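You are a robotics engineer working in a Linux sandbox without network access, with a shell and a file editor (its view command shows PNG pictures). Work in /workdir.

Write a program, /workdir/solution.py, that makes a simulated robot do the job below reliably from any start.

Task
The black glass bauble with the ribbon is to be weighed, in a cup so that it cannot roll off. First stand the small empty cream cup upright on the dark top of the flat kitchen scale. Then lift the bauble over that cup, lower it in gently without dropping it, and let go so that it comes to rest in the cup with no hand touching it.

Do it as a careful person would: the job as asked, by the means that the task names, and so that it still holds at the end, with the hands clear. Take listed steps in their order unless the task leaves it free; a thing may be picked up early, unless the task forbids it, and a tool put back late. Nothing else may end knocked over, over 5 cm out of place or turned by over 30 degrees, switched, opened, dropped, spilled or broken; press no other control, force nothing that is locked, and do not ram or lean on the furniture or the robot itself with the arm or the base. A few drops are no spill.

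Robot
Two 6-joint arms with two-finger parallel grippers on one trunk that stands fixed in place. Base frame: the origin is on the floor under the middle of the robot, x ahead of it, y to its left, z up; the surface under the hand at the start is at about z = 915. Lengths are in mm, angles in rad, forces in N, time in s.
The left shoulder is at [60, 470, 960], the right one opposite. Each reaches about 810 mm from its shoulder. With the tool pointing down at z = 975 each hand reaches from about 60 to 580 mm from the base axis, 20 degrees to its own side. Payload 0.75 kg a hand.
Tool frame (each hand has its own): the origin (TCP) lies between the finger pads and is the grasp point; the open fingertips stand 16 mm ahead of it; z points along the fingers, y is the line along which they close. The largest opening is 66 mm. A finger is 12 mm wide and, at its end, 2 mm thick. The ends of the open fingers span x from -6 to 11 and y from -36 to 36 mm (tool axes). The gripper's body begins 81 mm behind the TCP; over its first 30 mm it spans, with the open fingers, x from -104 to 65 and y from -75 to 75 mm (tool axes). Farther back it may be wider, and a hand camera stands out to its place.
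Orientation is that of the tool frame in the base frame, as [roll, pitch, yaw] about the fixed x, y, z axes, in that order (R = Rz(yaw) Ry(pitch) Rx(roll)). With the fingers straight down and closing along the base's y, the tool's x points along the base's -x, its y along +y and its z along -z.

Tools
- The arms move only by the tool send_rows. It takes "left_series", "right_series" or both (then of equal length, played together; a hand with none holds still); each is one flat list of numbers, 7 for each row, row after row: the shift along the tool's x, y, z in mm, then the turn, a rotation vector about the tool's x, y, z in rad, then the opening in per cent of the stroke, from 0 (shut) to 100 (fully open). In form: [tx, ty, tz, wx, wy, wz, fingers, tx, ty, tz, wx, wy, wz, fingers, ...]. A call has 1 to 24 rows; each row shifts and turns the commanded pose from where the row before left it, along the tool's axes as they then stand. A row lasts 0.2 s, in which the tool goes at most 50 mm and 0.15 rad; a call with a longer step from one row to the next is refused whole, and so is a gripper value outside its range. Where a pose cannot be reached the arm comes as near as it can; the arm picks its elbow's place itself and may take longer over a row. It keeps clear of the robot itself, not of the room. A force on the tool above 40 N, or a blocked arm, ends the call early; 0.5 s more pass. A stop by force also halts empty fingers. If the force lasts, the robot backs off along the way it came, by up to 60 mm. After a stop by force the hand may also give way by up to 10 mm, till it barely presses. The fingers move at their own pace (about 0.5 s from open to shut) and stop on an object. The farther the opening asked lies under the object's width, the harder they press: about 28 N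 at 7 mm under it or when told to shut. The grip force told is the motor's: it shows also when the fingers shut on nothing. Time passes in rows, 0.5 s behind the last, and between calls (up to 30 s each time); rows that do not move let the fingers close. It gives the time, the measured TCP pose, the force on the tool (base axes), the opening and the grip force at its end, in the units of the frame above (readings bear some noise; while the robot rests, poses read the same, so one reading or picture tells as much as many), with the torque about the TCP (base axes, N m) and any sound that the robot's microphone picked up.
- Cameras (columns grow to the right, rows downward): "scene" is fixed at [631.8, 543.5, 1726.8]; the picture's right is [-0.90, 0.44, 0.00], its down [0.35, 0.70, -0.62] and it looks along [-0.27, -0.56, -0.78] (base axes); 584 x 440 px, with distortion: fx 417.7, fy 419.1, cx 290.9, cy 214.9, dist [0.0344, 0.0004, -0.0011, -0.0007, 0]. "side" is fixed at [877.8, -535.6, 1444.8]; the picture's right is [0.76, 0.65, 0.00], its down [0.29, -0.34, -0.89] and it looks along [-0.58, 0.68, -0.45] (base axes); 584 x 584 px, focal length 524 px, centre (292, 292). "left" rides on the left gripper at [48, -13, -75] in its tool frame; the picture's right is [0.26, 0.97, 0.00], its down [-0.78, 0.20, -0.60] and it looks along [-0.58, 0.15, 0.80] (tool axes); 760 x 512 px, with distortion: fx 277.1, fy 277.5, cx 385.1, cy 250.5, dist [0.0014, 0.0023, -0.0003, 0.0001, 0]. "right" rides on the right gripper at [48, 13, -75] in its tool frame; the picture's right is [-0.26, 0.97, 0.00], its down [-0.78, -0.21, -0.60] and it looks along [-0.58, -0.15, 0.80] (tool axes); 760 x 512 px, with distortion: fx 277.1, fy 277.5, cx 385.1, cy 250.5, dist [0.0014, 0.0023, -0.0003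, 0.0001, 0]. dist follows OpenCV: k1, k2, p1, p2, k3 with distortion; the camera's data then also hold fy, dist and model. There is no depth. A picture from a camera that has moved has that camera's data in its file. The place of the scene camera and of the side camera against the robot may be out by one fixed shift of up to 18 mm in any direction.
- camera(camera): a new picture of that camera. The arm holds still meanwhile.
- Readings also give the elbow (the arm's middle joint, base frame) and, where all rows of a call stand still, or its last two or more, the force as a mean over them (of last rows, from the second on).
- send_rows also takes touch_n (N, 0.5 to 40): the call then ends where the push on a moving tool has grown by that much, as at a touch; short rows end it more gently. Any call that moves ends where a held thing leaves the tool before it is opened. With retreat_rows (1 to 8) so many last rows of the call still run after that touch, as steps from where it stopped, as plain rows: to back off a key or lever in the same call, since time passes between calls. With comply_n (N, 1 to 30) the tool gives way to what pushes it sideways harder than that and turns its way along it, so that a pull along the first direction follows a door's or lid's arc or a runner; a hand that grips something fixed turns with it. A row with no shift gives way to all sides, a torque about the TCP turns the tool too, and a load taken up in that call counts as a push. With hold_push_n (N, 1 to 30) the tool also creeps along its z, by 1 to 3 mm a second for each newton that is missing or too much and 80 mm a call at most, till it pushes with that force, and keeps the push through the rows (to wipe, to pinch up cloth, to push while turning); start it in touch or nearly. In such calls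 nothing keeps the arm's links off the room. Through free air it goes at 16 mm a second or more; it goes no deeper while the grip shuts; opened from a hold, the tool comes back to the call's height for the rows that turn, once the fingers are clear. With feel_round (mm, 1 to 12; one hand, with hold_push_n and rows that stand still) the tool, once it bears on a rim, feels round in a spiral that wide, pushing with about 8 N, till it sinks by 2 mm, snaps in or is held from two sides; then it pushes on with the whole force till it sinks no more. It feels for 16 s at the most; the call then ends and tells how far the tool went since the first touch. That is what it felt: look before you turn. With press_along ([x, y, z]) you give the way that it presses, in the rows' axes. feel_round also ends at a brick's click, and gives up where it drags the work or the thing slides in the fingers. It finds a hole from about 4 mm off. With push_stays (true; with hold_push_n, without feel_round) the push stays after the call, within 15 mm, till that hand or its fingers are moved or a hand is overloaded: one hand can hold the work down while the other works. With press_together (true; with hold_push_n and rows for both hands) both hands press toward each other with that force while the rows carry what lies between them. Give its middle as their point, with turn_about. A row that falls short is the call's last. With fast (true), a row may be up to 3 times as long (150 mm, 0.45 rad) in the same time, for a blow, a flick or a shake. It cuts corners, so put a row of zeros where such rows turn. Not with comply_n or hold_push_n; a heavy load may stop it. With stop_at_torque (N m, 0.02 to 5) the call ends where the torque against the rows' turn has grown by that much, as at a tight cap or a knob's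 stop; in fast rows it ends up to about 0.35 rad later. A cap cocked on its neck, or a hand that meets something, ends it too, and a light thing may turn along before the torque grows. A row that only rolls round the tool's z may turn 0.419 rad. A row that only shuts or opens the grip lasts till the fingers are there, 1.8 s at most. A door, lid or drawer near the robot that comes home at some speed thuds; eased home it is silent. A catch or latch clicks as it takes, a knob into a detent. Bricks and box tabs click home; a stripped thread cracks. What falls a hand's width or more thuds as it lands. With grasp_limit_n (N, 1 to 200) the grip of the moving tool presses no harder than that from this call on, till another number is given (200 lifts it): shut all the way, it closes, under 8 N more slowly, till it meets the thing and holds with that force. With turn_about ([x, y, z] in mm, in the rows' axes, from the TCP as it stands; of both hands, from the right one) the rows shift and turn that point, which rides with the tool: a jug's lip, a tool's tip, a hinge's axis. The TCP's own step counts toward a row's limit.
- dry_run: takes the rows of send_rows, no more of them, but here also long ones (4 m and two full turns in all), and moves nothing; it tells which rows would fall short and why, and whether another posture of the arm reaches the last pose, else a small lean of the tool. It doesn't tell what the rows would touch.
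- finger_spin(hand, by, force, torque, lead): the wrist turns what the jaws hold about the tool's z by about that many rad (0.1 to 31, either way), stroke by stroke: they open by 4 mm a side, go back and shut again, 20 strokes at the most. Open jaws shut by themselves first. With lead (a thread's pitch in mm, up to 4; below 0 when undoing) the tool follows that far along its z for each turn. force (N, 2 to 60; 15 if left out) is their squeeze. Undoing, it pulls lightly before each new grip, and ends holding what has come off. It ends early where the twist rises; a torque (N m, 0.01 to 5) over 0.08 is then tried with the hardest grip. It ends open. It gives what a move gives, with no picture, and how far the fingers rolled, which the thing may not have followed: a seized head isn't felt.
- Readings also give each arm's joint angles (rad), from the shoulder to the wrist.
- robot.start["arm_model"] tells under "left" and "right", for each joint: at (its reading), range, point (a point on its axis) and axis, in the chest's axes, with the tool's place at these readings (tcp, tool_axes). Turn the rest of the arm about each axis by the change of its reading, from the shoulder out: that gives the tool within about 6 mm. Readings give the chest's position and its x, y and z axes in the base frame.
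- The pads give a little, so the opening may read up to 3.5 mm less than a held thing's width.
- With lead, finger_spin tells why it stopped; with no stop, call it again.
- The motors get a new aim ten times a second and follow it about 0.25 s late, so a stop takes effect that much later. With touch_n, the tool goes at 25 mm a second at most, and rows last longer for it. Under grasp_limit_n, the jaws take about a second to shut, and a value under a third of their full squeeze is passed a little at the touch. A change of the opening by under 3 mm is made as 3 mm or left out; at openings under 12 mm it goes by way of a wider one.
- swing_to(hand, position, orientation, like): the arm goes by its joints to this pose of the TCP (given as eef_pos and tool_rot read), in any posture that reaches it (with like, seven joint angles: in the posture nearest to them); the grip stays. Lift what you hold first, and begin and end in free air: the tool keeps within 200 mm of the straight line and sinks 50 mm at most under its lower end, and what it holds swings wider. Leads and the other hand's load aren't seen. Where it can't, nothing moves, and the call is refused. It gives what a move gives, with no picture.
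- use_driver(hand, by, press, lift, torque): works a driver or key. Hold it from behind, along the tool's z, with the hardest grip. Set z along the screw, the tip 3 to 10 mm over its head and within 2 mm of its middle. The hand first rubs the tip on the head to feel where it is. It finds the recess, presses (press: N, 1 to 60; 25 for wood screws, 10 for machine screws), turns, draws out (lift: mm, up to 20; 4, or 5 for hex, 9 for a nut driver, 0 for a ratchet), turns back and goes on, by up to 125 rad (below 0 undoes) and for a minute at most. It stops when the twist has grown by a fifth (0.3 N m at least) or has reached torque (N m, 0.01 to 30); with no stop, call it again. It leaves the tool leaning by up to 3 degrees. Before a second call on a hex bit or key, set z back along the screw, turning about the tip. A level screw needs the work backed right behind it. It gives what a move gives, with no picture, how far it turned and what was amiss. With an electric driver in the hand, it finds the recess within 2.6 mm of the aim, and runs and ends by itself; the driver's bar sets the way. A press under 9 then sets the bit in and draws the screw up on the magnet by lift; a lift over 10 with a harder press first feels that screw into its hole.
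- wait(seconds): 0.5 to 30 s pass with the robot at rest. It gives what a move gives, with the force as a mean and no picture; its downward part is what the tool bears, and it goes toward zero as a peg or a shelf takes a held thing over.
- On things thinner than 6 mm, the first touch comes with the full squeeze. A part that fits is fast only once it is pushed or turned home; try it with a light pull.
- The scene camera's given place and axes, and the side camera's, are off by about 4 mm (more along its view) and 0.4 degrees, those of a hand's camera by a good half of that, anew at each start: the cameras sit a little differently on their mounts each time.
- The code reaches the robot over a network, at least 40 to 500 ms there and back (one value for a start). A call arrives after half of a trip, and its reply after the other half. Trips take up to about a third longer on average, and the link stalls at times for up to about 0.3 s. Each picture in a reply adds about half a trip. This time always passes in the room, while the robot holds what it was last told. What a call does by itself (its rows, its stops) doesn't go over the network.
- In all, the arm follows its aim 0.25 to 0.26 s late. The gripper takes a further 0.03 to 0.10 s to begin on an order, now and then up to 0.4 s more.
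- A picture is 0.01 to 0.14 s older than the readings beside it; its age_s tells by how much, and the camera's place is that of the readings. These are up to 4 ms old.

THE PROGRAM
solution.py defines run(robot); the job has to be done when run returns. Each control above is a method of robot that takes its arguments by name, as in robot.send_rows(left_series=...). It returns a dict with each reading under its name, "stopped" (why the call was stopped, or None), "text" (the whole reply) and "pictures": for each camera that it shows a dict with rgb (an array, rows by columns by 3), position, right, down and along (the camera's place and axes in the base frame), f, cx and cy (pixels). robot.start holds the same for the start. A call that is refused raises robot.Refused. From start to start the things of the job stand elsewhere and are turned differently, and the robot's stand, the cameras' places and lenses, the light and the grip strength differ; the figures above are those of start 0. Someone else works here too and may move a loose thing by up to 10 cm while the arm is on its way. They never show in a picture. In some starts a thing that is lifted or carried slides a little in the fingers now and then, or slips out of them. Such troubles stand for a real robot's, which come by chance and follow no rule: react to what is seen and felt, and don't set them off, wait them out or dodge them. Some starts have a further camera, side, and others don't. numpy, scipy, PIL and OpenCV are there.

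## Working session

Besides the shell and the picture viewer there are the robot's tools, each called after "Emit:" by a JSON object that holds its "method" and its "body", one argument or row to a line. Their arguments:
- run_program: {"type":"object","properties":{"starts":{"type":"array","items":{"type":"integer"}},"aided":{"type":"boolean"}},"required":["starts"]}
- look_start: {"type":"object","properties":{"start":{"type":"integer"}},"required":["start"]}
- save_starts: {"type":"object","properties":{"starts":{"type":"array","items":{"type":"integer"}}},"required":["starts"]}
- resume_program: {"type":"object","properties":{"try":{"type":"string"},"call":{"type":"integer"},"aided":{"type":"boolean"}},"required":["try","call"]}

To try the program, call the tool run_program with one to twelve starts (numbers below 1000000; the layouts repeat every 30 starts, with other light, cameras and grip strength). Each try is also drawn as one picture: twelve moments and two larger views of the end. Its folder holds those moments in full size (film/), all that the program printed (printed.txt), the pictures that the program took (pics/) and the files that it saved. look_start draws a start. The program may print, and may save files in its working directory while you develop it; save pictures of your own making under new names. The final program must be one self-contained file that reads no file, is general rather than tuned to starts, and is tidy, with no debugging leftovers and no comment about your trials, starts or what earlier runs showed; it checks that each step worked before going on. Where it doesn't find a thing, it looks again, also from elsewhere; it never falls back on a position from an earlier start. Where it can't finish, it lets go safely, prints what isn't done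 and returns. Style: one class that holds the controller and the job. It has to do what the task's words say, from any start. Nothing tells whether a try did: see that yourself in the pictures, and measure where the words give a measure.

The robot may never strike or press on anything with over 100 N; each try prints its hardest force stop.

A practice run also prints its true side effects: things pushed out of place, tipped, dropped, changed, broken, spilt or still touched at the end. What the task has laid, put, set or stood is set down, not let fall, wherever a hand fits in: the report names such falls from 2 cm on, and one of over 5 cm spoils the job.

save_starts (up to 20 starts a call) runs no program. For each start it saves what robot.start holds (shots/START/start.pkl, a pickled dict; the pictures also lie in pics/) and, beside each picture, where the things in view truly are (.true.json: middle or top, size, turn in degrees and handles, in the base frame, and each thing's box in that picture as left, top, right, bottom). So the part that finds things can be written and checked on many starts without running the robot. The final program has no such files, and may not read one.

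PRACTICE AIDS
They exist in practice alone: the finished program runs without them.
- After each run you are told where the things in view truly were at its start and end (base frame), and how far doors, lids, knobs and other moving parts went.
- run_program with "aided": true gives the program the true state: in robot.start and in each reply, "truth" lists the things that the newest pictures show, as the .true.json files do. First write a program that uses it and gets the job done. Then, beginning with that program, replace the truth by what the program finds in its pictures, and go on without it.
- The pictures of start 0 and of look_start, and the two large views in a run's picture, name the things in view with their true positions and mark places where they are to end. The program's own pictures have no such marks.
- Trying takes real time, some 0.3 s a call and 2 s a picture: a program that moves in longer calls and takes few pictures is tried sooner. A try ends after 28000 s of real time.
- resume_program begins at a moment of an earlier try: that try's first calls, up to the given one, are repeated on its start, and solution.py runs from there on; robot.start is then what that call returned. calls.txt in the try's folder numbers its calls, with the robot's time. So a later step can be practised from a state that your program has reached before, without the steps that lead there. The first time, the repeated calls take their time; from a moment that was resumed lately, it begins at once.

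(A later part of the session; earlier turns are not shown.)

```bash
cd /workdir; cp core.py good_v1.py
cut -c1-220 runs/009_start32/trace.txt | head -70
```

```text
  0 calibrate [(array([-0.7 ,  4.94,  3.85]), array([ 3.11, -0.34, -4.7 ])), (array([ 2.6 , -1.69,  1.47]), array([-1.39, -0.25,  0.22]))] ['scene', 'side', 'left', 'right']
  0 search scale r inf True [516.41 -47.93 915.    -0.01   1.     0.  ]
  0 search cup r inf True [ 468.96 -269.36  915.      0.      0.      1.  ]
  0 search bauble r inf True [433.33 265.77 915.     0.     0.     1.  ]
  0 plan cup right hold [ 34.   -36.7   52.23  -0.5   -0.    -0.87] tilt 30 spot None
  3 look r  tcp [ 393.2 -275.8 1103.3] lag [-1 18 -5  4  5] shift [ 4.2 -1.9  0.8] tw [-1.  -0.2  1.7] t/r [31. -2.] F [10.  8.  6.] w 44.0 0.0
  3 find_again cup True [ 469.88 -270.79  915.      0.      0.      1.  ] [('right', 1.08)]
  6 look r  tcp [ 429.5 -254.2 1026. ] lag [  0 -14  -6   7   7] shift [ 5.1 -2.3  0.4] tw [-0.8 -0.2  1.9] t/r [30. -3.] F [2. 0. 8.] w 44.0 0.1
  6 watch cup [ 467.67 -270.79  918.31] q 0.46->0.68 by [-2.2  0.   3.3] true [ 464. -268.  915.    0.]
  8 look r  tcp [ 451.3 -238.6  979.3] lag [  0 -13  -7   9   7] shift [ 5.1 -2.7 -0.3] tw [-0.7 -0.2  2. ] t/r [30. -3.] F [ 3. -0.  6.] w 44.0 0.1
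  8 watch cup [ 467.23 -270.22  918.25] q 0.52->0.61 by [-0.4  0.6 -0.1] true [ 464. -268.  915.    0.]
 10 look r UNPLACED tcp [ 451.  -237.4  977.1] lag [ 3 -9 -3  1  0] shift [ 5.1 -2.7 -0.3] tw [-0.7 -0.2  2. ] t/r [30. -4.] F [-1.  0.  7.] w 4.4 29.6
 10 watch_held hold [ 32.38 -36.05  50.56  -0.5   -0.    -0.87] foot [ 468.4 -269.1  917.1] axis [ 0. -0.  1.] q -0.08->0.58 by [ 1.2 -0.3  1.2] true [ 464. -267.  915.    0.]
 13 look r  tcp [ 448.3 -239.7 1006.8] lag [ 2 30 -2  3  6] shift [ 4.9 -3.3  0.1] tw [-0.8 -0.2  2. ] t/r [33. -3.] F [10.  7. -5.] w 4.4 30.1
 13 watch_held hold [ 32.38 -36.05  50.56  -0.5   -0.    -0.87] foot [ 468.8 -269.2  946.7] axis [-0.05 -0.04  1.  ] q 0.47->0.48 by [ 0.1 -0.1  0.1] true [ 464. -268.  941.    4.]
 16 find_again scale True [516.41 -47.93 915.    -0.01   1.     0.  ] [('scene', 0.77), ('side', 0.74)]
 17 look r  tcp [ 404.5  -90.4 1033.9] lag [-2 -7  8  2  3] shift [ 2.7 -0.4  0.3] tw [-0.8 -0.   1.8] t/r [31. -3.] F [-7. -7. -1.] w 4.4 30.0
 17 watch_held hold [ 32.38 -36.05  50.56  -0.5   -0.    -0.87] foot [ 431.2 -115.   974. ] axis [-0.02 -0.02  1.  ] q 0.51->0.51 by [0.  0.  0.1] true [ 429. -115.  969.    2.]
 20 find_again scale True [516.41 -47.93 915.    -0.01   1.     0.  ] [('scene', 0.59), ('side', 0.46)]
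 21 look r  tcp [ 476.9  -22.  1015.4] lag [ 4 -6 10  1  2] shift [ 4.5  0.6 -0.2] tw [-0.9 -0.2  1.6] t/r [32. -3.] F [-17. -19.  -9.] w 4.4 29.9
 21 watch_held hold [ 32.38 -36.05  50.56  -0.5   -0.    -0.87] foot [504.1 -46.1 955.5] axis [-0.03 -0.03  1.  ] q 0.64->0.65 by [-0.2  0.1  0.1] true [500. -47. 951.   2.]
 26 lower 22.6 late -2.8 cup [500. -47. 951.   2.] bauble [432. 262. 915.   0.] z 995.9 lag 3
 39 look r  tcp [ 431.   -72.7 1119.2] lag [ 0 32 -2  5 -1] shift [3.9 2.  0.7] tw [-0.8 -0.1  1.5] t/r [30. -4.] F [ 3.  3. -4.] w 65.9 0.1
    mouth 0.06 q -0.13->0.83 by [3.1 2.4 5.8]
 39 find_again cup True [508.6  -45.21 933.     0.     0.     1.  ] [('scene', 0.82), ('side', 1.14), ('right', 1.01)]
 39 find_again bauble True [433.33 265.77 915.     0.     0.     1.  ] [('scene', 1.16), ('side', 1.45), ('right', -1.67)]
 39 plan bauble left hold [57.99  0.   29.59 -0.91 -0.   -0.41] tilt 66 spot None
 42 look l  tcp [ 319.   339.1 1039.1] lag [ 2 -9 -4  6  5] shift [ 3.1  7.5 -5.2] tw [-0.8  1.6 -1.1] t/r [69. -0.] F [-1.  1. 10.] w 65.9 0.1
 42 find_again bauble True [425.3  271.21 915.     0.     0.     1.  ] [('left', 1.11)]
 45 look l  tcp [ 382.6  305.3 1006.6] lag [ 6 -9  9  9  5] shift [ 7.3 14.5 -5.7] tw [-1.6  1.7 -1.9] t/r [68. -0.] F [-10.   6.  -2.] w 65.9 0.1
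 45 watch raised: the bauble is not where it was q 0.39->0.50 by [-0.5 -0.9 -2.6] true cup [503. -46. 933.   0.] bauble [432. 262. 915.   0.]
 51 look l  tcp [ 254.9  370.  1071.3] lag [  9 -12  18 -15   8] shift [ 0.1  8.7 -2.2] tw [ 0.4  1.5 -2.3] t/r [39.  1.] F [ -7.   2. -10.] w 65.9 0.1
Setback: the bauble is not where it was.
 51 find_again cup True [508.6  -45.21 933.     0.     0.     1.  ] [('scene', 0.84), ('side', 1.12), ('left', -1.75)]
 51 find_again bauble True [433.49 271.71 915.     0.     0.     1.  ] [('scene', 1.13), ('side', 1.38), ('left', 1.06)]
 51 plan bauble left hold [57.99  0.   29.59 -0.91 -0.   -0.41] tilt 66 spot None
 53 look l  tcp [ 316.2  339.2 1049.3] lag [  5 -17  -8  14   9] shift [ 3.4  7.8 -3.6] tw [-0.4  1.5 -1.4] t/r [69.  3.] F [-1.  1.  8.] w 65.9 0.0
 53 find_again bauble True [425.52 271.24 915.     0.     0.     1.  ] [('left', 0.92)]
Setback: something is in the way of the left hand.
 55 search cup r 140 False [508.6  -45.21 933.     0.     0.     1.  ]
 55 find_again cup False [508.6  -45.21 933.     0.     0.     1.  ] [('left', 0.02)]
 55 search scale r 140 False [516.41 -47.93 915.    -0.01   1.     0.  ]
 55 find_again scale False [516.41 -47.93 915.    -0.01   1.     0.  ] [('left', 0.41)]
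 55 search scale r inf False [516.41 -47.93 915.    -0.01   1.     0.  ]
 60 look l  tcp [ 243.1  437.2 1217.4] lag [  79 -132  -54  152   72] shift [-1.5  5.9  1.3] tw [2.  1.3 1. ] t/r [20.  4.] F [-1.  3. 10.] w 65.9 0.1
 60 search scale r inf True [516.16 -51.78 915.    -0.     1.     0.  ]
 60 find_again cup True [508.6  -45.21 933.     0.     0.     1.  ] [('scene', 0.84), ('side', 1.12), ('left', -1.75)]
 60 find_again bauble True [425.52 271.24 915.     0.     0.     1.  ] [('scene', 1.0), ('side', 1.38), ('left', -1.14)]
 60 plan bauble left hold [57.99  0.   29.59 -0.91 -0.   -0.41] tilt 66 spot None
 62 look l  tcp [ 266.9  372.4 1073.4] lag [  31 -319  -30  341   33] shift [ 2.2  5.5 -2.7] tw [ 0.4  0.9 -1.3] t/r [69.  2.] F [ 5. -3.  9.] w 65.9 0.0
 62 find_again bauble True [421.21 273.56 915.     0.     0.     1.  ] [('left', 1.01)]
Setback: something is in the way of the left hand.
 63 search cup r 140 False [508.6  -45.21 933.     0.     0.     1.  ]
 63 find_again cup False [508.6  -45.21 933.     0.     0.     1.  ] [('left', 0.13)]
 63 search scale r 140 False [516.16 -51.78 915.    -0.     1.     0.  ]
 63 find_again scale False [516.16 -51.78 915.    -0.     1.     0.  ] [('left', 0.4)]
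 63 search scale r inf False [516.16 -51.78 915.    -0.     1.     0.  ]
 68 look l  tcp [ 266.3  428.1 1181. ] lag [ 54 -32  -2 137  50] shift [-1.3  6.6  0.3] tw [2.2 1.4 0.9] t/r [12.  3.] F [ -7.   3. -11.] w 65.9 0.1
 68 search scale r inf True [516.12 -52.25 915.    -0.     1.     0.  ]
 68 find_again cup True [508.6  -45.21 933.     0.     0.     1.  ] [('scene', 0.84), ('side', 1.13), ('left', -1.75)]
 68 find_again bauble True [433.63 265.3  915.     0.     0.     1.  ] [('scene', 1.14), ('side', 1.4), ('left', -1.67)]
 68 plan bauble left hold [57.99  0.   29.59 -0.91 -0.   -0.41] tilt 66 spot None
 70 look l  tcp [ 285.   364.1 1041.3] lag [  29 -200   -3  314   31] shift [ 1.9  7.9 -1.3] tw [ 0.3  1.1 -1.4] t/r [62.  2.] F [ 7. -1.  8.] w 65.9 0.1
 70 find_again bauble True [422.26 272.41 915.     0.     0.     1.  ] [('left', 1.03)]
Setback: something is in the way of the left hand.
 72 search cup r 140 False [508.6  -45.21 933.     0.     0.     1.  ]
 72 find_again cup False [508.6  -45.21 933.     0.     0.     1.  ] [('left', -0.38)]
 72 search scale r 140 False [516.12 -52.25 915.    -0.     1.     0.  ]
 72 find_again scale False [516.12 -52.25 915.    -0.     1.     0.  ] [('left', 0.3)]
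 72 search scale r inf False [516.12 -52.25 915.    -0.     1.     0.  ]
```

```bash
cd /workdir && cat part_job.py
```

```text
SHOULDER = np.array([60.0, 470.0, 960.0])
LINKS = UPPER_ARM, FOREARM, HAND_LENGTH = np.array([306.0, 300.0, 200.0])
EASY_SPAN, LONGEST_SPAN, FOLDED = 548.0, 582.0, 40.0
# The joints are: base, shoulder, elbow, wrist, roll. Friction keeps them at least this far from their aim.
LAG_BACKWARD, LAG_FORWARD = np.array([[0, 18, 5, 2, 2], [0, 2, 0, 0, 2]]) / 1000
LAG_BLOCKED = -0.055
TRAVEL_HEIGHT = 1175.0
FULL_OPENING = 66.0
PAN_MIDDLE = [[0, -18]]
HAND_SPHERES = np.array([[5, 30, -10, 18], [5, -30, -10, 18], [5, 45, -50, 25], [5, -45, -50, 25],
                         [30, 45, -100, 36], [30, -45, -100, 36], [-30, 45, -100, 36], [-30, -45, -100, 36],
                         [-75, 0, -100, 40], [45, 0, -75, 22], [0, 0, -160, 55]], float)


def outward(hand, point):
    """The level direction from a hand's shoulder to a point, and the distance."""
    x, y = point[:2] - hand.shoulder[:2]
    distance = np.hypot(x, y)
    return np.array([x, y, 0]) / distance, distance


def tool_axes(hand, pose):
    """A pose is (x, y, z, tilt, roll): the tool leans away from its shoulder, in the plane of the arm."""
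    way, _ = outward(hand, pose)
    tilt, roll = pose[3:]
    under, side = -np.cos(tilt) * way - np.sin(tilt) * UP, np.array([-way[1], way[0], 0])
    return np.array([np.cos(roll) * under + np.sin(roll) * side, np.cos(roll) * side - np.sin(roll) * under,
                     np.sin(tilt) * way - np.cos(tilt) * UP]).T


def pose_of(hand, position, axes):
    way, _ = outward(hand, position)
    side = np.cross(UP, way)
    return np.r_[position, np.arctan2(way @ axes[:, 2], -axes[2, 2]), np.arctan2(*(side @ axes)[:2])]


def wrist_of(hand, pose):
    """How far the wrist lies out from the shoulder and above it."""
    return (outward(hand, pose)[1] - HAND_LENGTH * np.sin(pose[3]),
            pose[2] + HAND_LENGTH * np.cos(pose[3]) - hand.shoulder[2])


def joints_of(hand, pose):
    way, _ = outward(hand, pose)
    out, rise = wrist_of(hand, pose)
    bend = np.arccos(np.clip((out ** 2 + rise ** 2 - UPPER_ARM ** 2 - FOREARM ** 2) / (2 * UPPER_ARM * FOREARM), -1, 1))
    lean = np.arctan2(out, rise) - np.arctan2(FOREARM * np.sin(bend), UPPER_ARM + FOREARM * np.cos(bend))
    return np.array([np.arctan2(way[1], way[0]), lean, bend, np.pi - pose[3] - lean - bend, pose[4]])


def arm_points(hand, joints):
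    """The elbow, the wrist and the TCP."""
    slopes = np.cumsum(joints[1:4])[:, None]
    way = np.array([np.cos(joints[0]), np.sin(joints[0]), 0])
    return hand.shoulder + np.cumsum(LINKS[:, None] * (np.sin(slopes) * way + np.cos(slopes) * UP), 0)


def pose_at(hand, joints):
    return np.r_[arm_points(hand, joints)[2], np.pi - joints[1:4].sum(), joints[4]]


def moved(hand, pose, back=0.0, up=0.0):
    """This pose or place drawn back toward the shoulder and raised."""
    return np.r_[pose[:3] - back * outward(hand, pose)[0] + up * UP, pose[3:]]


def swung(hand, pose, up):
    """This pose raised by the shoulder alone."""
    return pose_at(hand, joints_of(hand, pose) - [0, up / outward(hand, pose)[1], 0, 0, 0])


def overreach(hand, pose, span):
    """How far a pose lies beyond the arm's reach; below zero, how far too near the shoulder."""
    out, rise = wrist_of(hand, pose)
    return out - min(max(out, FOLDED), np.sqrt(max(span ** 2 - rise ** 2, FOLDED ** 2)))


def in_reach(hand, pose, span=LONGEST_SPAN):
    return moved(hand, pose, back=overreach(hand, pose, span))


def arm_spheres(hand, pose):
    """The hand and the arm at a pose, as rows of centre and radius."""
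    elbow, wrist, tcp = arm_points(hand, joints_of(hand, pose))
    links = np.r_[np.linspace(wrist, elbow, 7), np.linspace(elbow, hand.shoulder, 7)]
    return np.r_[np.c_[tcp + HAND_SPHERES[:, :3] @ tool_axes(hand, pose).T, HAND_SPHERES[:, 3]],
                 np.c_[links, np.full(len(links), 40)]]


def thing_spheres(thing, foot):
    return np.c_[foot[:3] + thing.spheres[:, :1] * UP, thing.spheres[:, 1]]


def room_between(spheres, others):
    apart = np.linalg.norm(spheres[:, None, :3] - others[:, :3], axis=-1)
    return np.min(apart - spheres[:, 3:] - others[:, 3])


def upward(tilt):
    """The upward direction in the frame of a tool with this tilt."""
    return -np.array([np.sin(tilt), 0, np.cos(tilt)])


def hold_for(thing, tilt, side):
    """A hold is the thing's foot and axis in the tool's frame: here when taken with this tilt, on this side."""
    return np.r_[thing.grip_point * [1, -side, 1] - thing.grip_height * upward(tilt), upward(tilt)]


def ball_hold(hold, tilt):
    """The hold of an upright bauble with the same ball, for a tool with this tilt."""
    return np.r_[hold[:3] + BALL_RADIUS * (hold[3:] - upward(tilt)), upward(tilt)]


def pose_for(hand, hold, foot):
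    """The pose, as the arm reads it, at which a thing that is held so stands upright at this foot."""
    anchor, axis = hand.twist @ hold[:3], hand.twist @ hold[3:]
    pose = np.r_[foot[:3], np.arccos(-axis[2]), np.arctan2(axis[1], -axis[0])]
    for _ in range(3):
        pose[:3] = foot[:3] - hand.shift - tool_axes(hand, pose) @ anchor
    return pose


def strain(hand, hold, foot):
    """How far the arm must stretch beyond what is easy to have a thing at this foot; infinite where it cannot."""
    beyond = overreach(hand, pose_for(hand, hold, foot), EASY_SPAN)
    return beyond + 5 * max(beyond - 15, 0) if 0 <= beyond < LONGEST_SPAN - EASY_SPAN else np.inf


class Setback(Exception):
    """A step did not work out."""


class Weighing:
    """Drives both arms by sight, and stands the cup on the scale and the bauble in the cup."""

    def __init__(self, robot):
        self.robot = robot
        self.readings = robot.start
        self.scale = SimpleNamespace(
            name="scale", likeness=scale_likeness, chance=2.8, typical=4.5, place=None)
        self.cup = SimpleNamespace(
            name="cup", likeness=cup_likeness, chance=3.5, typical=5.5, edges=cup_edges, sharp=0.35, place=None,
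            spheres=np.array([[22, 42], [46, 44]]), tilts=np.radians([25, 30, 35, 40, 45, 50]), sides=(1, -1),
            grip_point=np.array([5, CUP_RADIUS - CUP_WALL / 2 - 1, 2]), grip_height=CUP_HEIGHT - 8,
            opening=44, widths=(3, 13), squeeze=200, parting=30)
        self.bauble = SimpleNamespace(
            name="bauble", likeness=bauble_likeness, chance=2.5, typical=4.0, edges=bauble_edges, sharp=0.5, place=None,
            spheres=np.array([[22, 24], [60, 20], [100, 26], [135, 20], [165, 20]]),
            tilts=np.radians([66, 70]), sides=(0,), grip_point=np.array([5, 0, 6]), grip_height=58,
            opening=FULL_OPENING, widths=(10, 24), squeeze=15, parting=28)
        self.hands = [self.make_hand("left", 1), self.make_hand("right", -1)]
        self.views = {}
        self.fixed_cameras = {}
        self.counter_map = None

    # The arms

    def make_hand(self, name, side):
        hand = SimpleNamespace(name=name, side=side, shoulder=SHOULDER * [1, side, 1], shift=np.zeros(3),
                               twist=np.eye(3), hold=None)
        hand.command = position, axes = self.read(hand)
        hand.opening = self.width(hand)
        view = make_view(self.robot.start["pictures"][name])
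        hand.lens, hand.lens_axes = (view.pos - position) @ axes, axes.T @ view.axes
        hand.true_lens = hand.lens + lens_error(view, position, axes, hand.opening)
        return hand

    def read(self, hand):
        return (np.array(self.readings[hand.name + "_eef_pos"], float),
                Rotation.from_euler("xyz", self.readings[hand.name + "_tool_rot"]).as_matrix())

    def width(self, hand):
        return self.readings[hand.name + "_grip_width"]

    def pose(self, hand):
        return pose_of(hand, *self.read(hand))

    def joints(self, hand):
        return joints_of(hand, self.pose(hand))

    def aim(self, hand):
        return joints_of(hand, pose_of(hand, *hand.command))

    def lag(self, hand):
        return self.joints(hand) - self.aim(hand)

    def send(self, hand, aims, openings, **options):
        """Command these joint angles and openings, one to a row."""
        for first in range(0, len(aims), 24):
            rows, command = [], hand.command
            for aim, opening in list(zip(aims, openings))[first:first + 24]:
                (position, axes), pose = command, pose_at(hand, aim)
                command = pose[:3], tool_axes(hand, pose)
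                rows += [*(pose[:3] - position) @ axes, *Rotation.from_matrix(axes.T @ command[1]).as_rotvec(),
                         np.clip(100 * opening / FULL_OPENING, 0, 100)]
            self.readings = self.robot.send_rows(**{hand.name + "_series": list(map(float, rows))}, **options)
            hand.command, hand.opening = command, opening
            if self.readings["stopped"]:
                hand.command = self.read(hand)
                raise Setback(f"the {hand.name} arm was stopped: {self.readings['stopped']}")

    def glide(self, hand, stations, pace):
        """Move the aim through these joint angles, the TCP by about `pace` mm a row."""
        aims = [self.aim(hand)]
        for station in stations:
            way, turn = pose_at(hand, station) - pose_at(hand, aims[-1]), abs(station[0] - aims[-1][0])
            steps = int(max(np.linalg.norm(way[:3]) / pace, (turn + np.abs(way[3:]).sum()) / 0.12)) + 1
            aims += list(np.linspace(aims[-1], station, steps + 1)[1:])
        self.send(hand, aims[1:], [hand.opening] * len(aims))

    def drive(self, hand, *stations, pace=25.0):
        """Go through these poses in straight lines, rather too high than too low."""
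        poses = [self.pose(hand)]
        for station in stations:
            poses += list(np.linspace(poses[-1], station, int(np.linalg.norm(station - poses[-1]) / pace) + 2)[1:])
        lag = np.array([0, max(self.lag(hand)[1], LAG_BACKWARD[1]), 0, 0, 0])
        self.glide(hand, [joints_of(hand, in_reach(hand, pose)) - lag for pose in poses[1:]], 1.3 * pace)

    def reach(self, hand, pose, tolerance=2.0, pace=15.0):
        """Bring the reading to a pose nearby, joint by joint against their friction."""
        goal = joints_of(hand, in_reach(hand, pose))
        radius = outward(hand, pose)[1]
        levers = np.array([radius, radius, 400, HAND_LENGTH, 150])
        stuck = np.zeros(5, bool)
        for _ in range(7):
            joints, lag = self.joints(hand), self.lag(hand)
            miss = goal - joints
            off = np.abs(miss) * levers > tolerance
            if not off.any():
                break
            lag = np.where(miss < 0, np.maximum(lag, LAG_BACKWARD), np.minimum(lag, LAG_FORWARD))
            aim = goal - lag + stuck * np.sign(miss) * 2 / levers
            self.glide(hand, [np.where(off, aim, self.aim(hand))], pace)
            stuck = off & ((self.joints(hand) - joints) * np.sign(miss) < 0.3 * np.abs(miss))
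            if self.lag(hand)[1] < LAG_BLOCKED:
                raise Setback(f"something is in the way of the {hand.name} hand")

    def lift(self, hand, height):
        self.reach(hand, swung(hand, self.pose(hand), height), pace=8)

    def lower(self, hand, depth):
        """Swing down from the shoulder till something bears the hand, as is due at this depth. Tells how late it came."""
        due, radius = self.pose(hand)[2] - depth, outward(hand, self.pose(hand))[1]
        free = LAG_BLOCKED + 7 / radius
        while (height := self.pose(hand)[2]) > due - 30 and self.lag(hand)[1] > free - 7 / radius:
            step, slack = np.clip(height - due - 8, 4, 15), max(self.lag(hand)[1] - LAG_FORWARD[1], 0)
            self.glide(hand, [self.aim(hand) + [0, slack + step / radius, 0, 0, 0]], 5)
            if height - self.pose(hand)[2] > 0.7 * step:
                free = self.lag(hand)[1]
        self.glide(hand, [self.aim(hand) + [0, min(self.lag(hand)[1] - free, 0), 0, 0, 0]], 5)
        return due - height

    def travel(self, hand, pose):
        """Take an empty hand to a pose, over the top of everything on the counter."""
        start = self.pose(hand)
        if np.linalg.norm((pose - start)[:3]) > 30:
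            overhead = [in_reach(hand, np.r_[p[:2], max(p[2], TRAVEL_HEIGHT), p[3:]], EASY_SPAN) for p in (start, pose)]
            self.drive(hand, *overhead, pose, pace=33)

    def park(self, hand):
        self.travel(hand, np.r_[hand.shoulder[:2] + [250, 0], TRAVEL_HEIGHT, 0.4, 0])

    def set_fingers(self, hand, opening, steps=1, **options):
        if abs(opening - hand.opening) > 1:
            openings = np.r_[np.linspace(hand.opening, opening, steps + 1)[1:], opening, opening]
            self.send(hand, [self.aim(hand)] * len(openings), openings, **options)

    # The cameras

    def fixed_view(self, name, picture):
        view = make_view(picture)
        view.pos, view.axes = self.fixed_cameras.get(name, (view.pos, view.axes))
        return view

    def hand_view(self, hand, picture):
        """A hand's view. Where the counter's grain places it, it also tells where the hand truly is."""
        view = make_view(picture)
        axes = view.axes @ hand.lens_axes.T
        position = view.pos - axes @ hand.lens

        def mount(twist):
            view.tcp, view.tool = position + hand.shift, axes @ twist
            view.pos, view.axes = view.tcp + view.tool @ hand.true_lens, view.tool @ hand.lens_axes

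        mount(hand.twist)
        hide_fingers(view, view.tcp, view.tool, self.width(hand))
        view.placed = False
        for guess in ([0, 0, 0], [0, 0.07, 0], [0, -0.07, 0], [0.07, 0, 0], [-0.07, 0, 0]):
            mount(hand.twist @ Rotation.from_rotvec(guess).as_matrix())
            if register(view, self.counter_map):
                tool = view.axes @ hand.lens_axes.T
                hand.twist, hand.shift = axes.T @ tool, view.pos - tool @ hand.true_lens - position
                view.placed = True
                break
        mount(hand.twist)
        return view

    def look(self, hand):
        self.views[hand.name] = self.hand_view(hand, self.robot.camera(camera=hand.name)["pictures"][hand.name])
        return self.views[hand.name]

    def look_around(self):
        """Forget the old views and take new ones with the fixed cameras."""
        self.views = {name: self.fixed_view(name, self.robot.camera(camera=name)["pictures"][name])
                      for name in self.fixed_cameras}

    def map_counter(self):
        """Map the counter's grain from the scene camera, and place the other cameras on that map."""
        pictures = self.robot.start["pictures"]
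        self.views = {"scene": self.fixed_view("scene", pictures["scene"])}
        self.counter_map, _ = plan_view(self.views["scene"])
        if "side" in pictures:
            view = self.fixed_view("side", pictures["side"])
            if register(view, self.counter_map):
                self.views["side"] = view
                self.counter_map = extend_map(self.counter_map, view)
        self.fixed_cameras = {name: (view.pos, view.axes) for name, view in self.views.items()}
< truncated lines 320-362 >
...015 * spread * np.abs(np.cross(place[3:], UP))
        place, score = climb(lambda places: thing.likeness(view, places), place,
                             np.r_[spread, spread, depth, turn * (turn == turn.max())])
        return np.r_[place[:3], unit(place[3:])], (score - thing.chance) / (thing.typical - thing.chance)

    def weigh_up(self, thing, guess):
        """The evidence of all views for a thing near this guess, and its place in the most telling one."""
        fits = [(*self.fit(thing, view, guess), zoom(view, guess[:3]))
                for view in self.views.values() if in_view(view, guess)]
        place = max(fits, key=lambda fit: fit[1] * fit[2], default=[guess])[0]
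        return sum(max(score, 0) for _, score, _ in fits), place

    def search(self, thing, middle, radius):
        """Look for a thing within a radius, in the views at hand. Tells whether it is there."""
        trials = self.trial_places(thing, middle, radius)
        best, found = 0.45, None
        for view in self.views.values():
            places = trials[in_view(view, trials)]
            if len(places):
                scores = in_batches(lambda batch: thing.likeness(view, batch), places)
                guesses = peaks(places, scores, 25, 3 if radius < 200 else 6)
                if thing is self.scale:
                    guesses += [guess * [1, 1, 1, -1, -1, 1] for guess in guesses]
                for guess in guesses:
                    guess, score = self.fit(thing, view, guess)
                    if score > 0:
                        evidence, place = self.weigh_up(thing, guess)
                        if evidence > best:
                            best, found = evidence, place
            if best > 1.2:
                break
        if found is not None:
            thing.place = found
        return found is not None

    def find_again(self, thing):
        """Find a thing where it was or near there, in the views at hand. Views from afar only tell of a clear move."""
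        if thing.place is None:
            return False
        evidence, place = self.weigh_up(thing, thing.place)
        if evidence > 0.6:
            if self.close_views(thing) or np.linalg.norm(place - thing.place) > 8:
                thing.place = place
            return True
        return self.search(thing, thing.place, 140)

    def close_views(self, thing):
        return [view for view in self.views.values()
                if in_view(view, thing.place) and np.linalg.norm(view.pos - thing.place[:3]) < 330]

    def find(self, thing):
        """Find a thing anywhere on the counter, if need be with the hands' cameras from several places."""
        if self.find_again(thing) or self.search(thing, np.zeros(2), np.inf):
            return
        for hand in self.hands:
            self.park(hand)
        self.look_around()
        for hand in self.hands:
            for spot in ([300, 400], [300, 250], [230, 150], [300, 550]):
                self.travel(hand, np.r_[spot[0], hand.side * spot[1], TRAVEL_HEIGHT, 0.3, 0])
                self.look(hand)
                if self.search(thing, np.zeros(2), np.inf):
                    return
            self.park(hand)
        raise Setback(f"the {thing.name} is nowhere to be seen")

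    def watch(self, thing, hand):
        """Look at a thing that stands close before the hand, and correct its place."""
        place, score = refine(thing.edges, self.look(hand), thing.place, 150)
        if score < thing.sharp or abs(place[2] - thing.place[2]) > 10:
            raise Setback(f"the {thing.name} is not where it was")
        thing.place = place

    def holds(self, thing, hand):
        return hand.opening == 0 and thing.widths[0] < self.width(hand) < thing.widths[1]

    def watch_held(self, thing, hand):
        """Check that the hand has the thing, and follow it if it has slid in the fingers."""
        view = self.look(hand)
        if not self.holds(thing, hand):
            raise Setback(f"the {thing.name} is not in the hand")
        held = np.r_[view.tcp + view.tool @ hand.hold[:3], view.tool @ hand.hold[3:]]
        place, score = refine(thing.edges, view, held, 60)
        if score > max(thing.sharp, thing.edges(view, held[None], 1)[0] + 0.15):
            hand.hold[:3] = (place[:3] - view.tcp) @ view.tool

    def cup_is_on_scale(self):
        return np.linalg.norm((self.cup.place[:3] - self.pan_middle())[:2]) < 33

    def cup_is_filled(self):
        """Whether a view from close by shows the cup upright in its place, with the bauble in its mouth."""
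        for view in self.close_views(self.cup):
            place, score = refine(cup_edges, view, self.cup.place, 100)
            if score > self.cup.sharp and mouth_contrast(view, place) > 0.24:
                return True
        return False

    # Planning

    def pan_middle(self):
        return on_scale(self.scale.place[None], PAN_MIDDLE)[0, 0]

    def goal_for(self, thing, hand):
        """Where the thing's foot is to come to rest."""
        if thing is self.bauble:
            return moved(hand, self.cup.place[:3], back=-4, up=CUP_FLOOR)
        middle, pull = self.pan_middle(), np.zeros(3)
        for way, distance in (outward(each, middle) for each in self.hands):
            pull -= way * np.clip(distance - 670, 0, 22) * (distance < 730)
        return middle + unit(pull) * min(np.linalg.norm(pull), 22)

    def hold_in_cup(self, hand, hold):
        """The bauble's hold for going into the cup, with the fingers as steep as the arm's reach allows."""
        goal = self.goal_for(self.bauble, hand)
        return min((ball_hold(hold, tilt) for tilt in np.radians(np.arange(52, 64, 2))),
                   key=lambda each: strain(hand, each, goal))

    def choose_hold(self, thing, hand, start, spot):
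        """The cost and the hold with which this hand best takes the thing from a start to a spot, or else its goal."""
        other = self.bauble if thing is self.cup else self.cup
        end = self.goal_for(thing, hand) if spot is None else spot
        into_cup = thing is self.bauble and spot is None
        choices = [(np.inf, None)]
        for tilt in thing.tilts:
            for side in thing.sides:
                hold = hold_for(thing, tilt, side)
                stations = [(hold, start), (self.hold_in_cup(hand, hold) if into_cup else hold, end)]
                cost = np.degrees(tilt - thing.tilts[0]) + sum(2 * strain(hand, *station) for station in stations)
                if cost < np.inf:
                    room = np.inf if other.place is None else min(
                        room_between(np.r_[arm_spheres(hand, pose_for(hand, each, foot)), thing_spheres(thing, foot)],
                                     thing_spheres(other, other.place)) for each, foot in stations[:2 - into_cup])
                    choices.append((cost + 2 * max(50 - room, 0) + 3 * (side == hand.side), hold))
        return min(choices, key=lambda choice: choice[0])

    def bare_spots(self):
        """Spots of the counter between the arms on which two views agree that nothing stands."""
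        def local(a, b):
            return cv2.blur(a * b, (15, 15))

        scene, *others = (plan_view(view)[0] for view in self.views.values())
        agreement = np.max([local(scene, other) / np.sqrt(local(scene, scene) * local(other, other) + 1e-8)
                            for other in others], 0)
        bare = cv2.blur((agreement > 0.35).astype(np.float32), (45, 45))
        x, y = np.mgrid[330:600:25, -175:176:25].reshape(2, -1)
        spots = np.c_[x, y, np.full(len(x), COUNTER)]
        cells = ((spots[:, :2] - MAP_ORIGIN) / MAP_CELL).astype(int)
        doubt = 1 - bare[cells[:, 0], cells[:, 1]]
        free = self.off_scale(spots) > 60
        return spots[free], doubt[free]

    def plan(self, thing):
        """The hand and hold to take a thing with, and a spot at which to leave it for the other hand, if needed."""
        start = thing.place[:3]
        choices = [(*self.choose_hold(thing, hand, start, None), hand, None) for hand in self.hands]
        if min(choice[0] for choice in choices) > 40:
            for spot, doubt in zip(*self.bare_spots()):
                for hand, other in (self.hands, self.hands[::-1]):
                    cost = self.choose_hold(thing, other, spot, None)[0]
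                    if cost < np.inf and np.linalg.norm(spot - start) > 30:
                        first, hold = self.choose_hold(thing, hand, start, spot)
                        cost += first + 40 + 100 * doubt + np.linalg.norm(spot - start) / 20
                        choices.append((cost, hold, hand, spot))
        cost, hold, hand, spot = min(choices, key=lambda choice: choice[0])
        if cost == np.inf:
            raise Setback(f"the {thing.name} or its goal is out of reach")
        return hand, hold, spot

    # Handling things

    def home_in(self, hand, wanted, check, tolerance):
        """Go to a pose that each look corrects, till the hand is there."""
        for _ in range(4):
            self.reach(hand, wanted(), tolerance / 2)
            check()
            miss = self.pose(hand) - in_reach(hand, wanted())
            if np.linalg.norm(miss[:3]) < tolerance and np.abs(miss[3:]).max() < tolerance / 100:
                break

    def pick(self, thing, hand, hold):
        def before(stand_off):
            return pose_for(hand, hold + [0, 0, stand_off, 0, 0, 0], thing.place)

        self.travel(hand, before(145))
        self.set_fingers(hand, thing.opening)
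        self.views = {hand.name: self.look(hand)}
        if not self.find_again(thing):
            self.watch(thing, hand)
        if np.linalg.norm((self.pose(hand) - in_reach(hand, before(145)))[:2]) > 45:
            raise Setback(f"the {thing.name} has been moved")
        for stand_off, tolerance in ((58, 7), (0, 4)):
            self.home_in(hand, lambda: before(stand_off), lambda: self.watch(thing, hand), tolerance)
        view = self.views[hand.name]
        hand.hold = np.r_[(thing.place[:3] - view.tcp) @ view.tool, UP @ view.tool]
        self.set_fingers(hand, 0, steps=6, grasp_limit_n=thing.squeeze)
        self.watch_held(thing, hand)
        self.lift(hand, 30)

    def carry(self, thing, hand, spot):
        """Take the held thing to a spot, or else to its goal, and lower it till it stands."""
        into_cup = thing is self.bauble and spot is None
        over = 25 + into_cup * (CUP_HEIGHT - CUP_FLOOR)

        def goal():
            return self.goal_for(thing, hand) if spot is None else spot

        def hold():
            return self.hold_in_cup(hand, hand.hold) if into_cup else hand.hold

        def above(height):
            return swung(hand, pose_for(hand, hold(), goal()), height)

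        def check():
            found = True
            if spot is None:
                self.look_around()
                found = self.find_again(self.cup if into_cup else self.scale)
            if into_cup and not self.cup_is_on_scale():
                raise Setback("the cup has left the scale")
            self.watch_held(thing, hand)
            return found

        self.watch_held(thing, hand)
        view = self.views[hand.name]
        start, near = view.tcp + view.tool @ hand.hold[:3], moved(hand, goal(), back=95, up=over)
        passes_cup = into_cup and np.linalg.norm(np.linspace(start, near)[:, :2] - goal()[:2], axis=1).min() < 80
        level = max(COUNTER + 45, start[2], near[2] * passes_cup)
        feet = np.r_[start[:2], level], np.r_[near[:2], level], near
        self.drive(hand, *(pose_for(hand, hold(), foot) for foot in feet), pace=15)
        if not check():
            raise Setback(f"the place for the {thing.name} is not to be seen")
        self.home_in(hand, lambda: above(over), check, 5)
        if not -15 < self.lower(hand, self.pose(hand)[2] - above(0)[2]) < 15:
            self.reach(hand, above(over))
            raise Setback(f"the {thing.name} did not come to stand at the right height")
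        thing.place = np.r_[goal(), UP]

    def let_go(self, thing, hand):
        """Open the fingers a little, draw them back the way they point, and open them wide."""
        self.set_fingers(hand, max(thing.parting, hand.opening), steps=6)
        self.lift(hand, 5)
        hand.hold, pose = None, self.pose(hand)
        back = np.r_[-tool_axes(hand, pose)[:, 2], 0, 0]
        self.drive(hand, pose + 70 * back, pose + 145 * back - [0, 0, 0, max(pose[3] - 0.65, 0), 0], pace=12)
        self.set_fingers(hand, FULL_OPENING)

    def move(self, thing):
        """Bring a thing to its goal, or to a spot on the way. If that fails twice, put it back."""
        hand, hold, spot = self.plan(thing)
        for other in self.hands:
            if other is not hand:
                self.park(other)
        try:
            self.pick(thing, hand, hold)
            for destination in (spot, spot, thing.place[:3]):
                try:
                    return self.carry(thing, hand, destination)
                except Setback as setback:
                    print(f"Setback: {setback}.")
                    if not self.holds(thing, hand):
                        return
            self.lower(hand, self.pose(hand)[2] - pose_for(hand, hand.hold, thing.place)[2])
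        finally:
            self.let_go(thing, hand)
            self.look_around()
            self.look(hand)

    def next_thing(self):
        """The thing that is to be moved next, or None once the job is done."""
        if self.cup.place is not None and self.cup_is_on_scale() and self.cup_is_filled():
            return None
        if self.cup.place is None or not (self.find_again(self.cup) and self.cup_is_on_scale()):
            self.find(self.scale)
            self.find(self.cup)
        if not self.cup_is_on_scale():
            self.find_again(self.bauble) or self.search(self.bauble, np.zeros(2), np.inf)
            return self.cup
        self.find(self.bauble)
        return self.bauble

    def run(self):
        self.calibrate()
        left_to_do = "the cup is not on the scale, and the bauble is not in the cup"
        for _ in range(10):
            try:
                thing = self.next_thing()
                if thing is None:
                    left_to_do = None
                    break
                if thing is self.bauble:
                    left_to_do = "the bauble is not in the cup"
                self.move(thing)
            except (Setback, self.robot.Refused) as setback:
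                print(f"Setback: {setback}.")
        for hand in self.hands:
            try:
                self.park(hand)
            except (Setback, self.robot.Refused) as setback:
                print(f"The {hand.name} arm is not parked: {setback}.")
        print(f"Not done: {left_to_do}." if left_to_do else "Done: the bauble rests in the cup on the scale.")


def run(robot):
    Weighing(robot).run()
```

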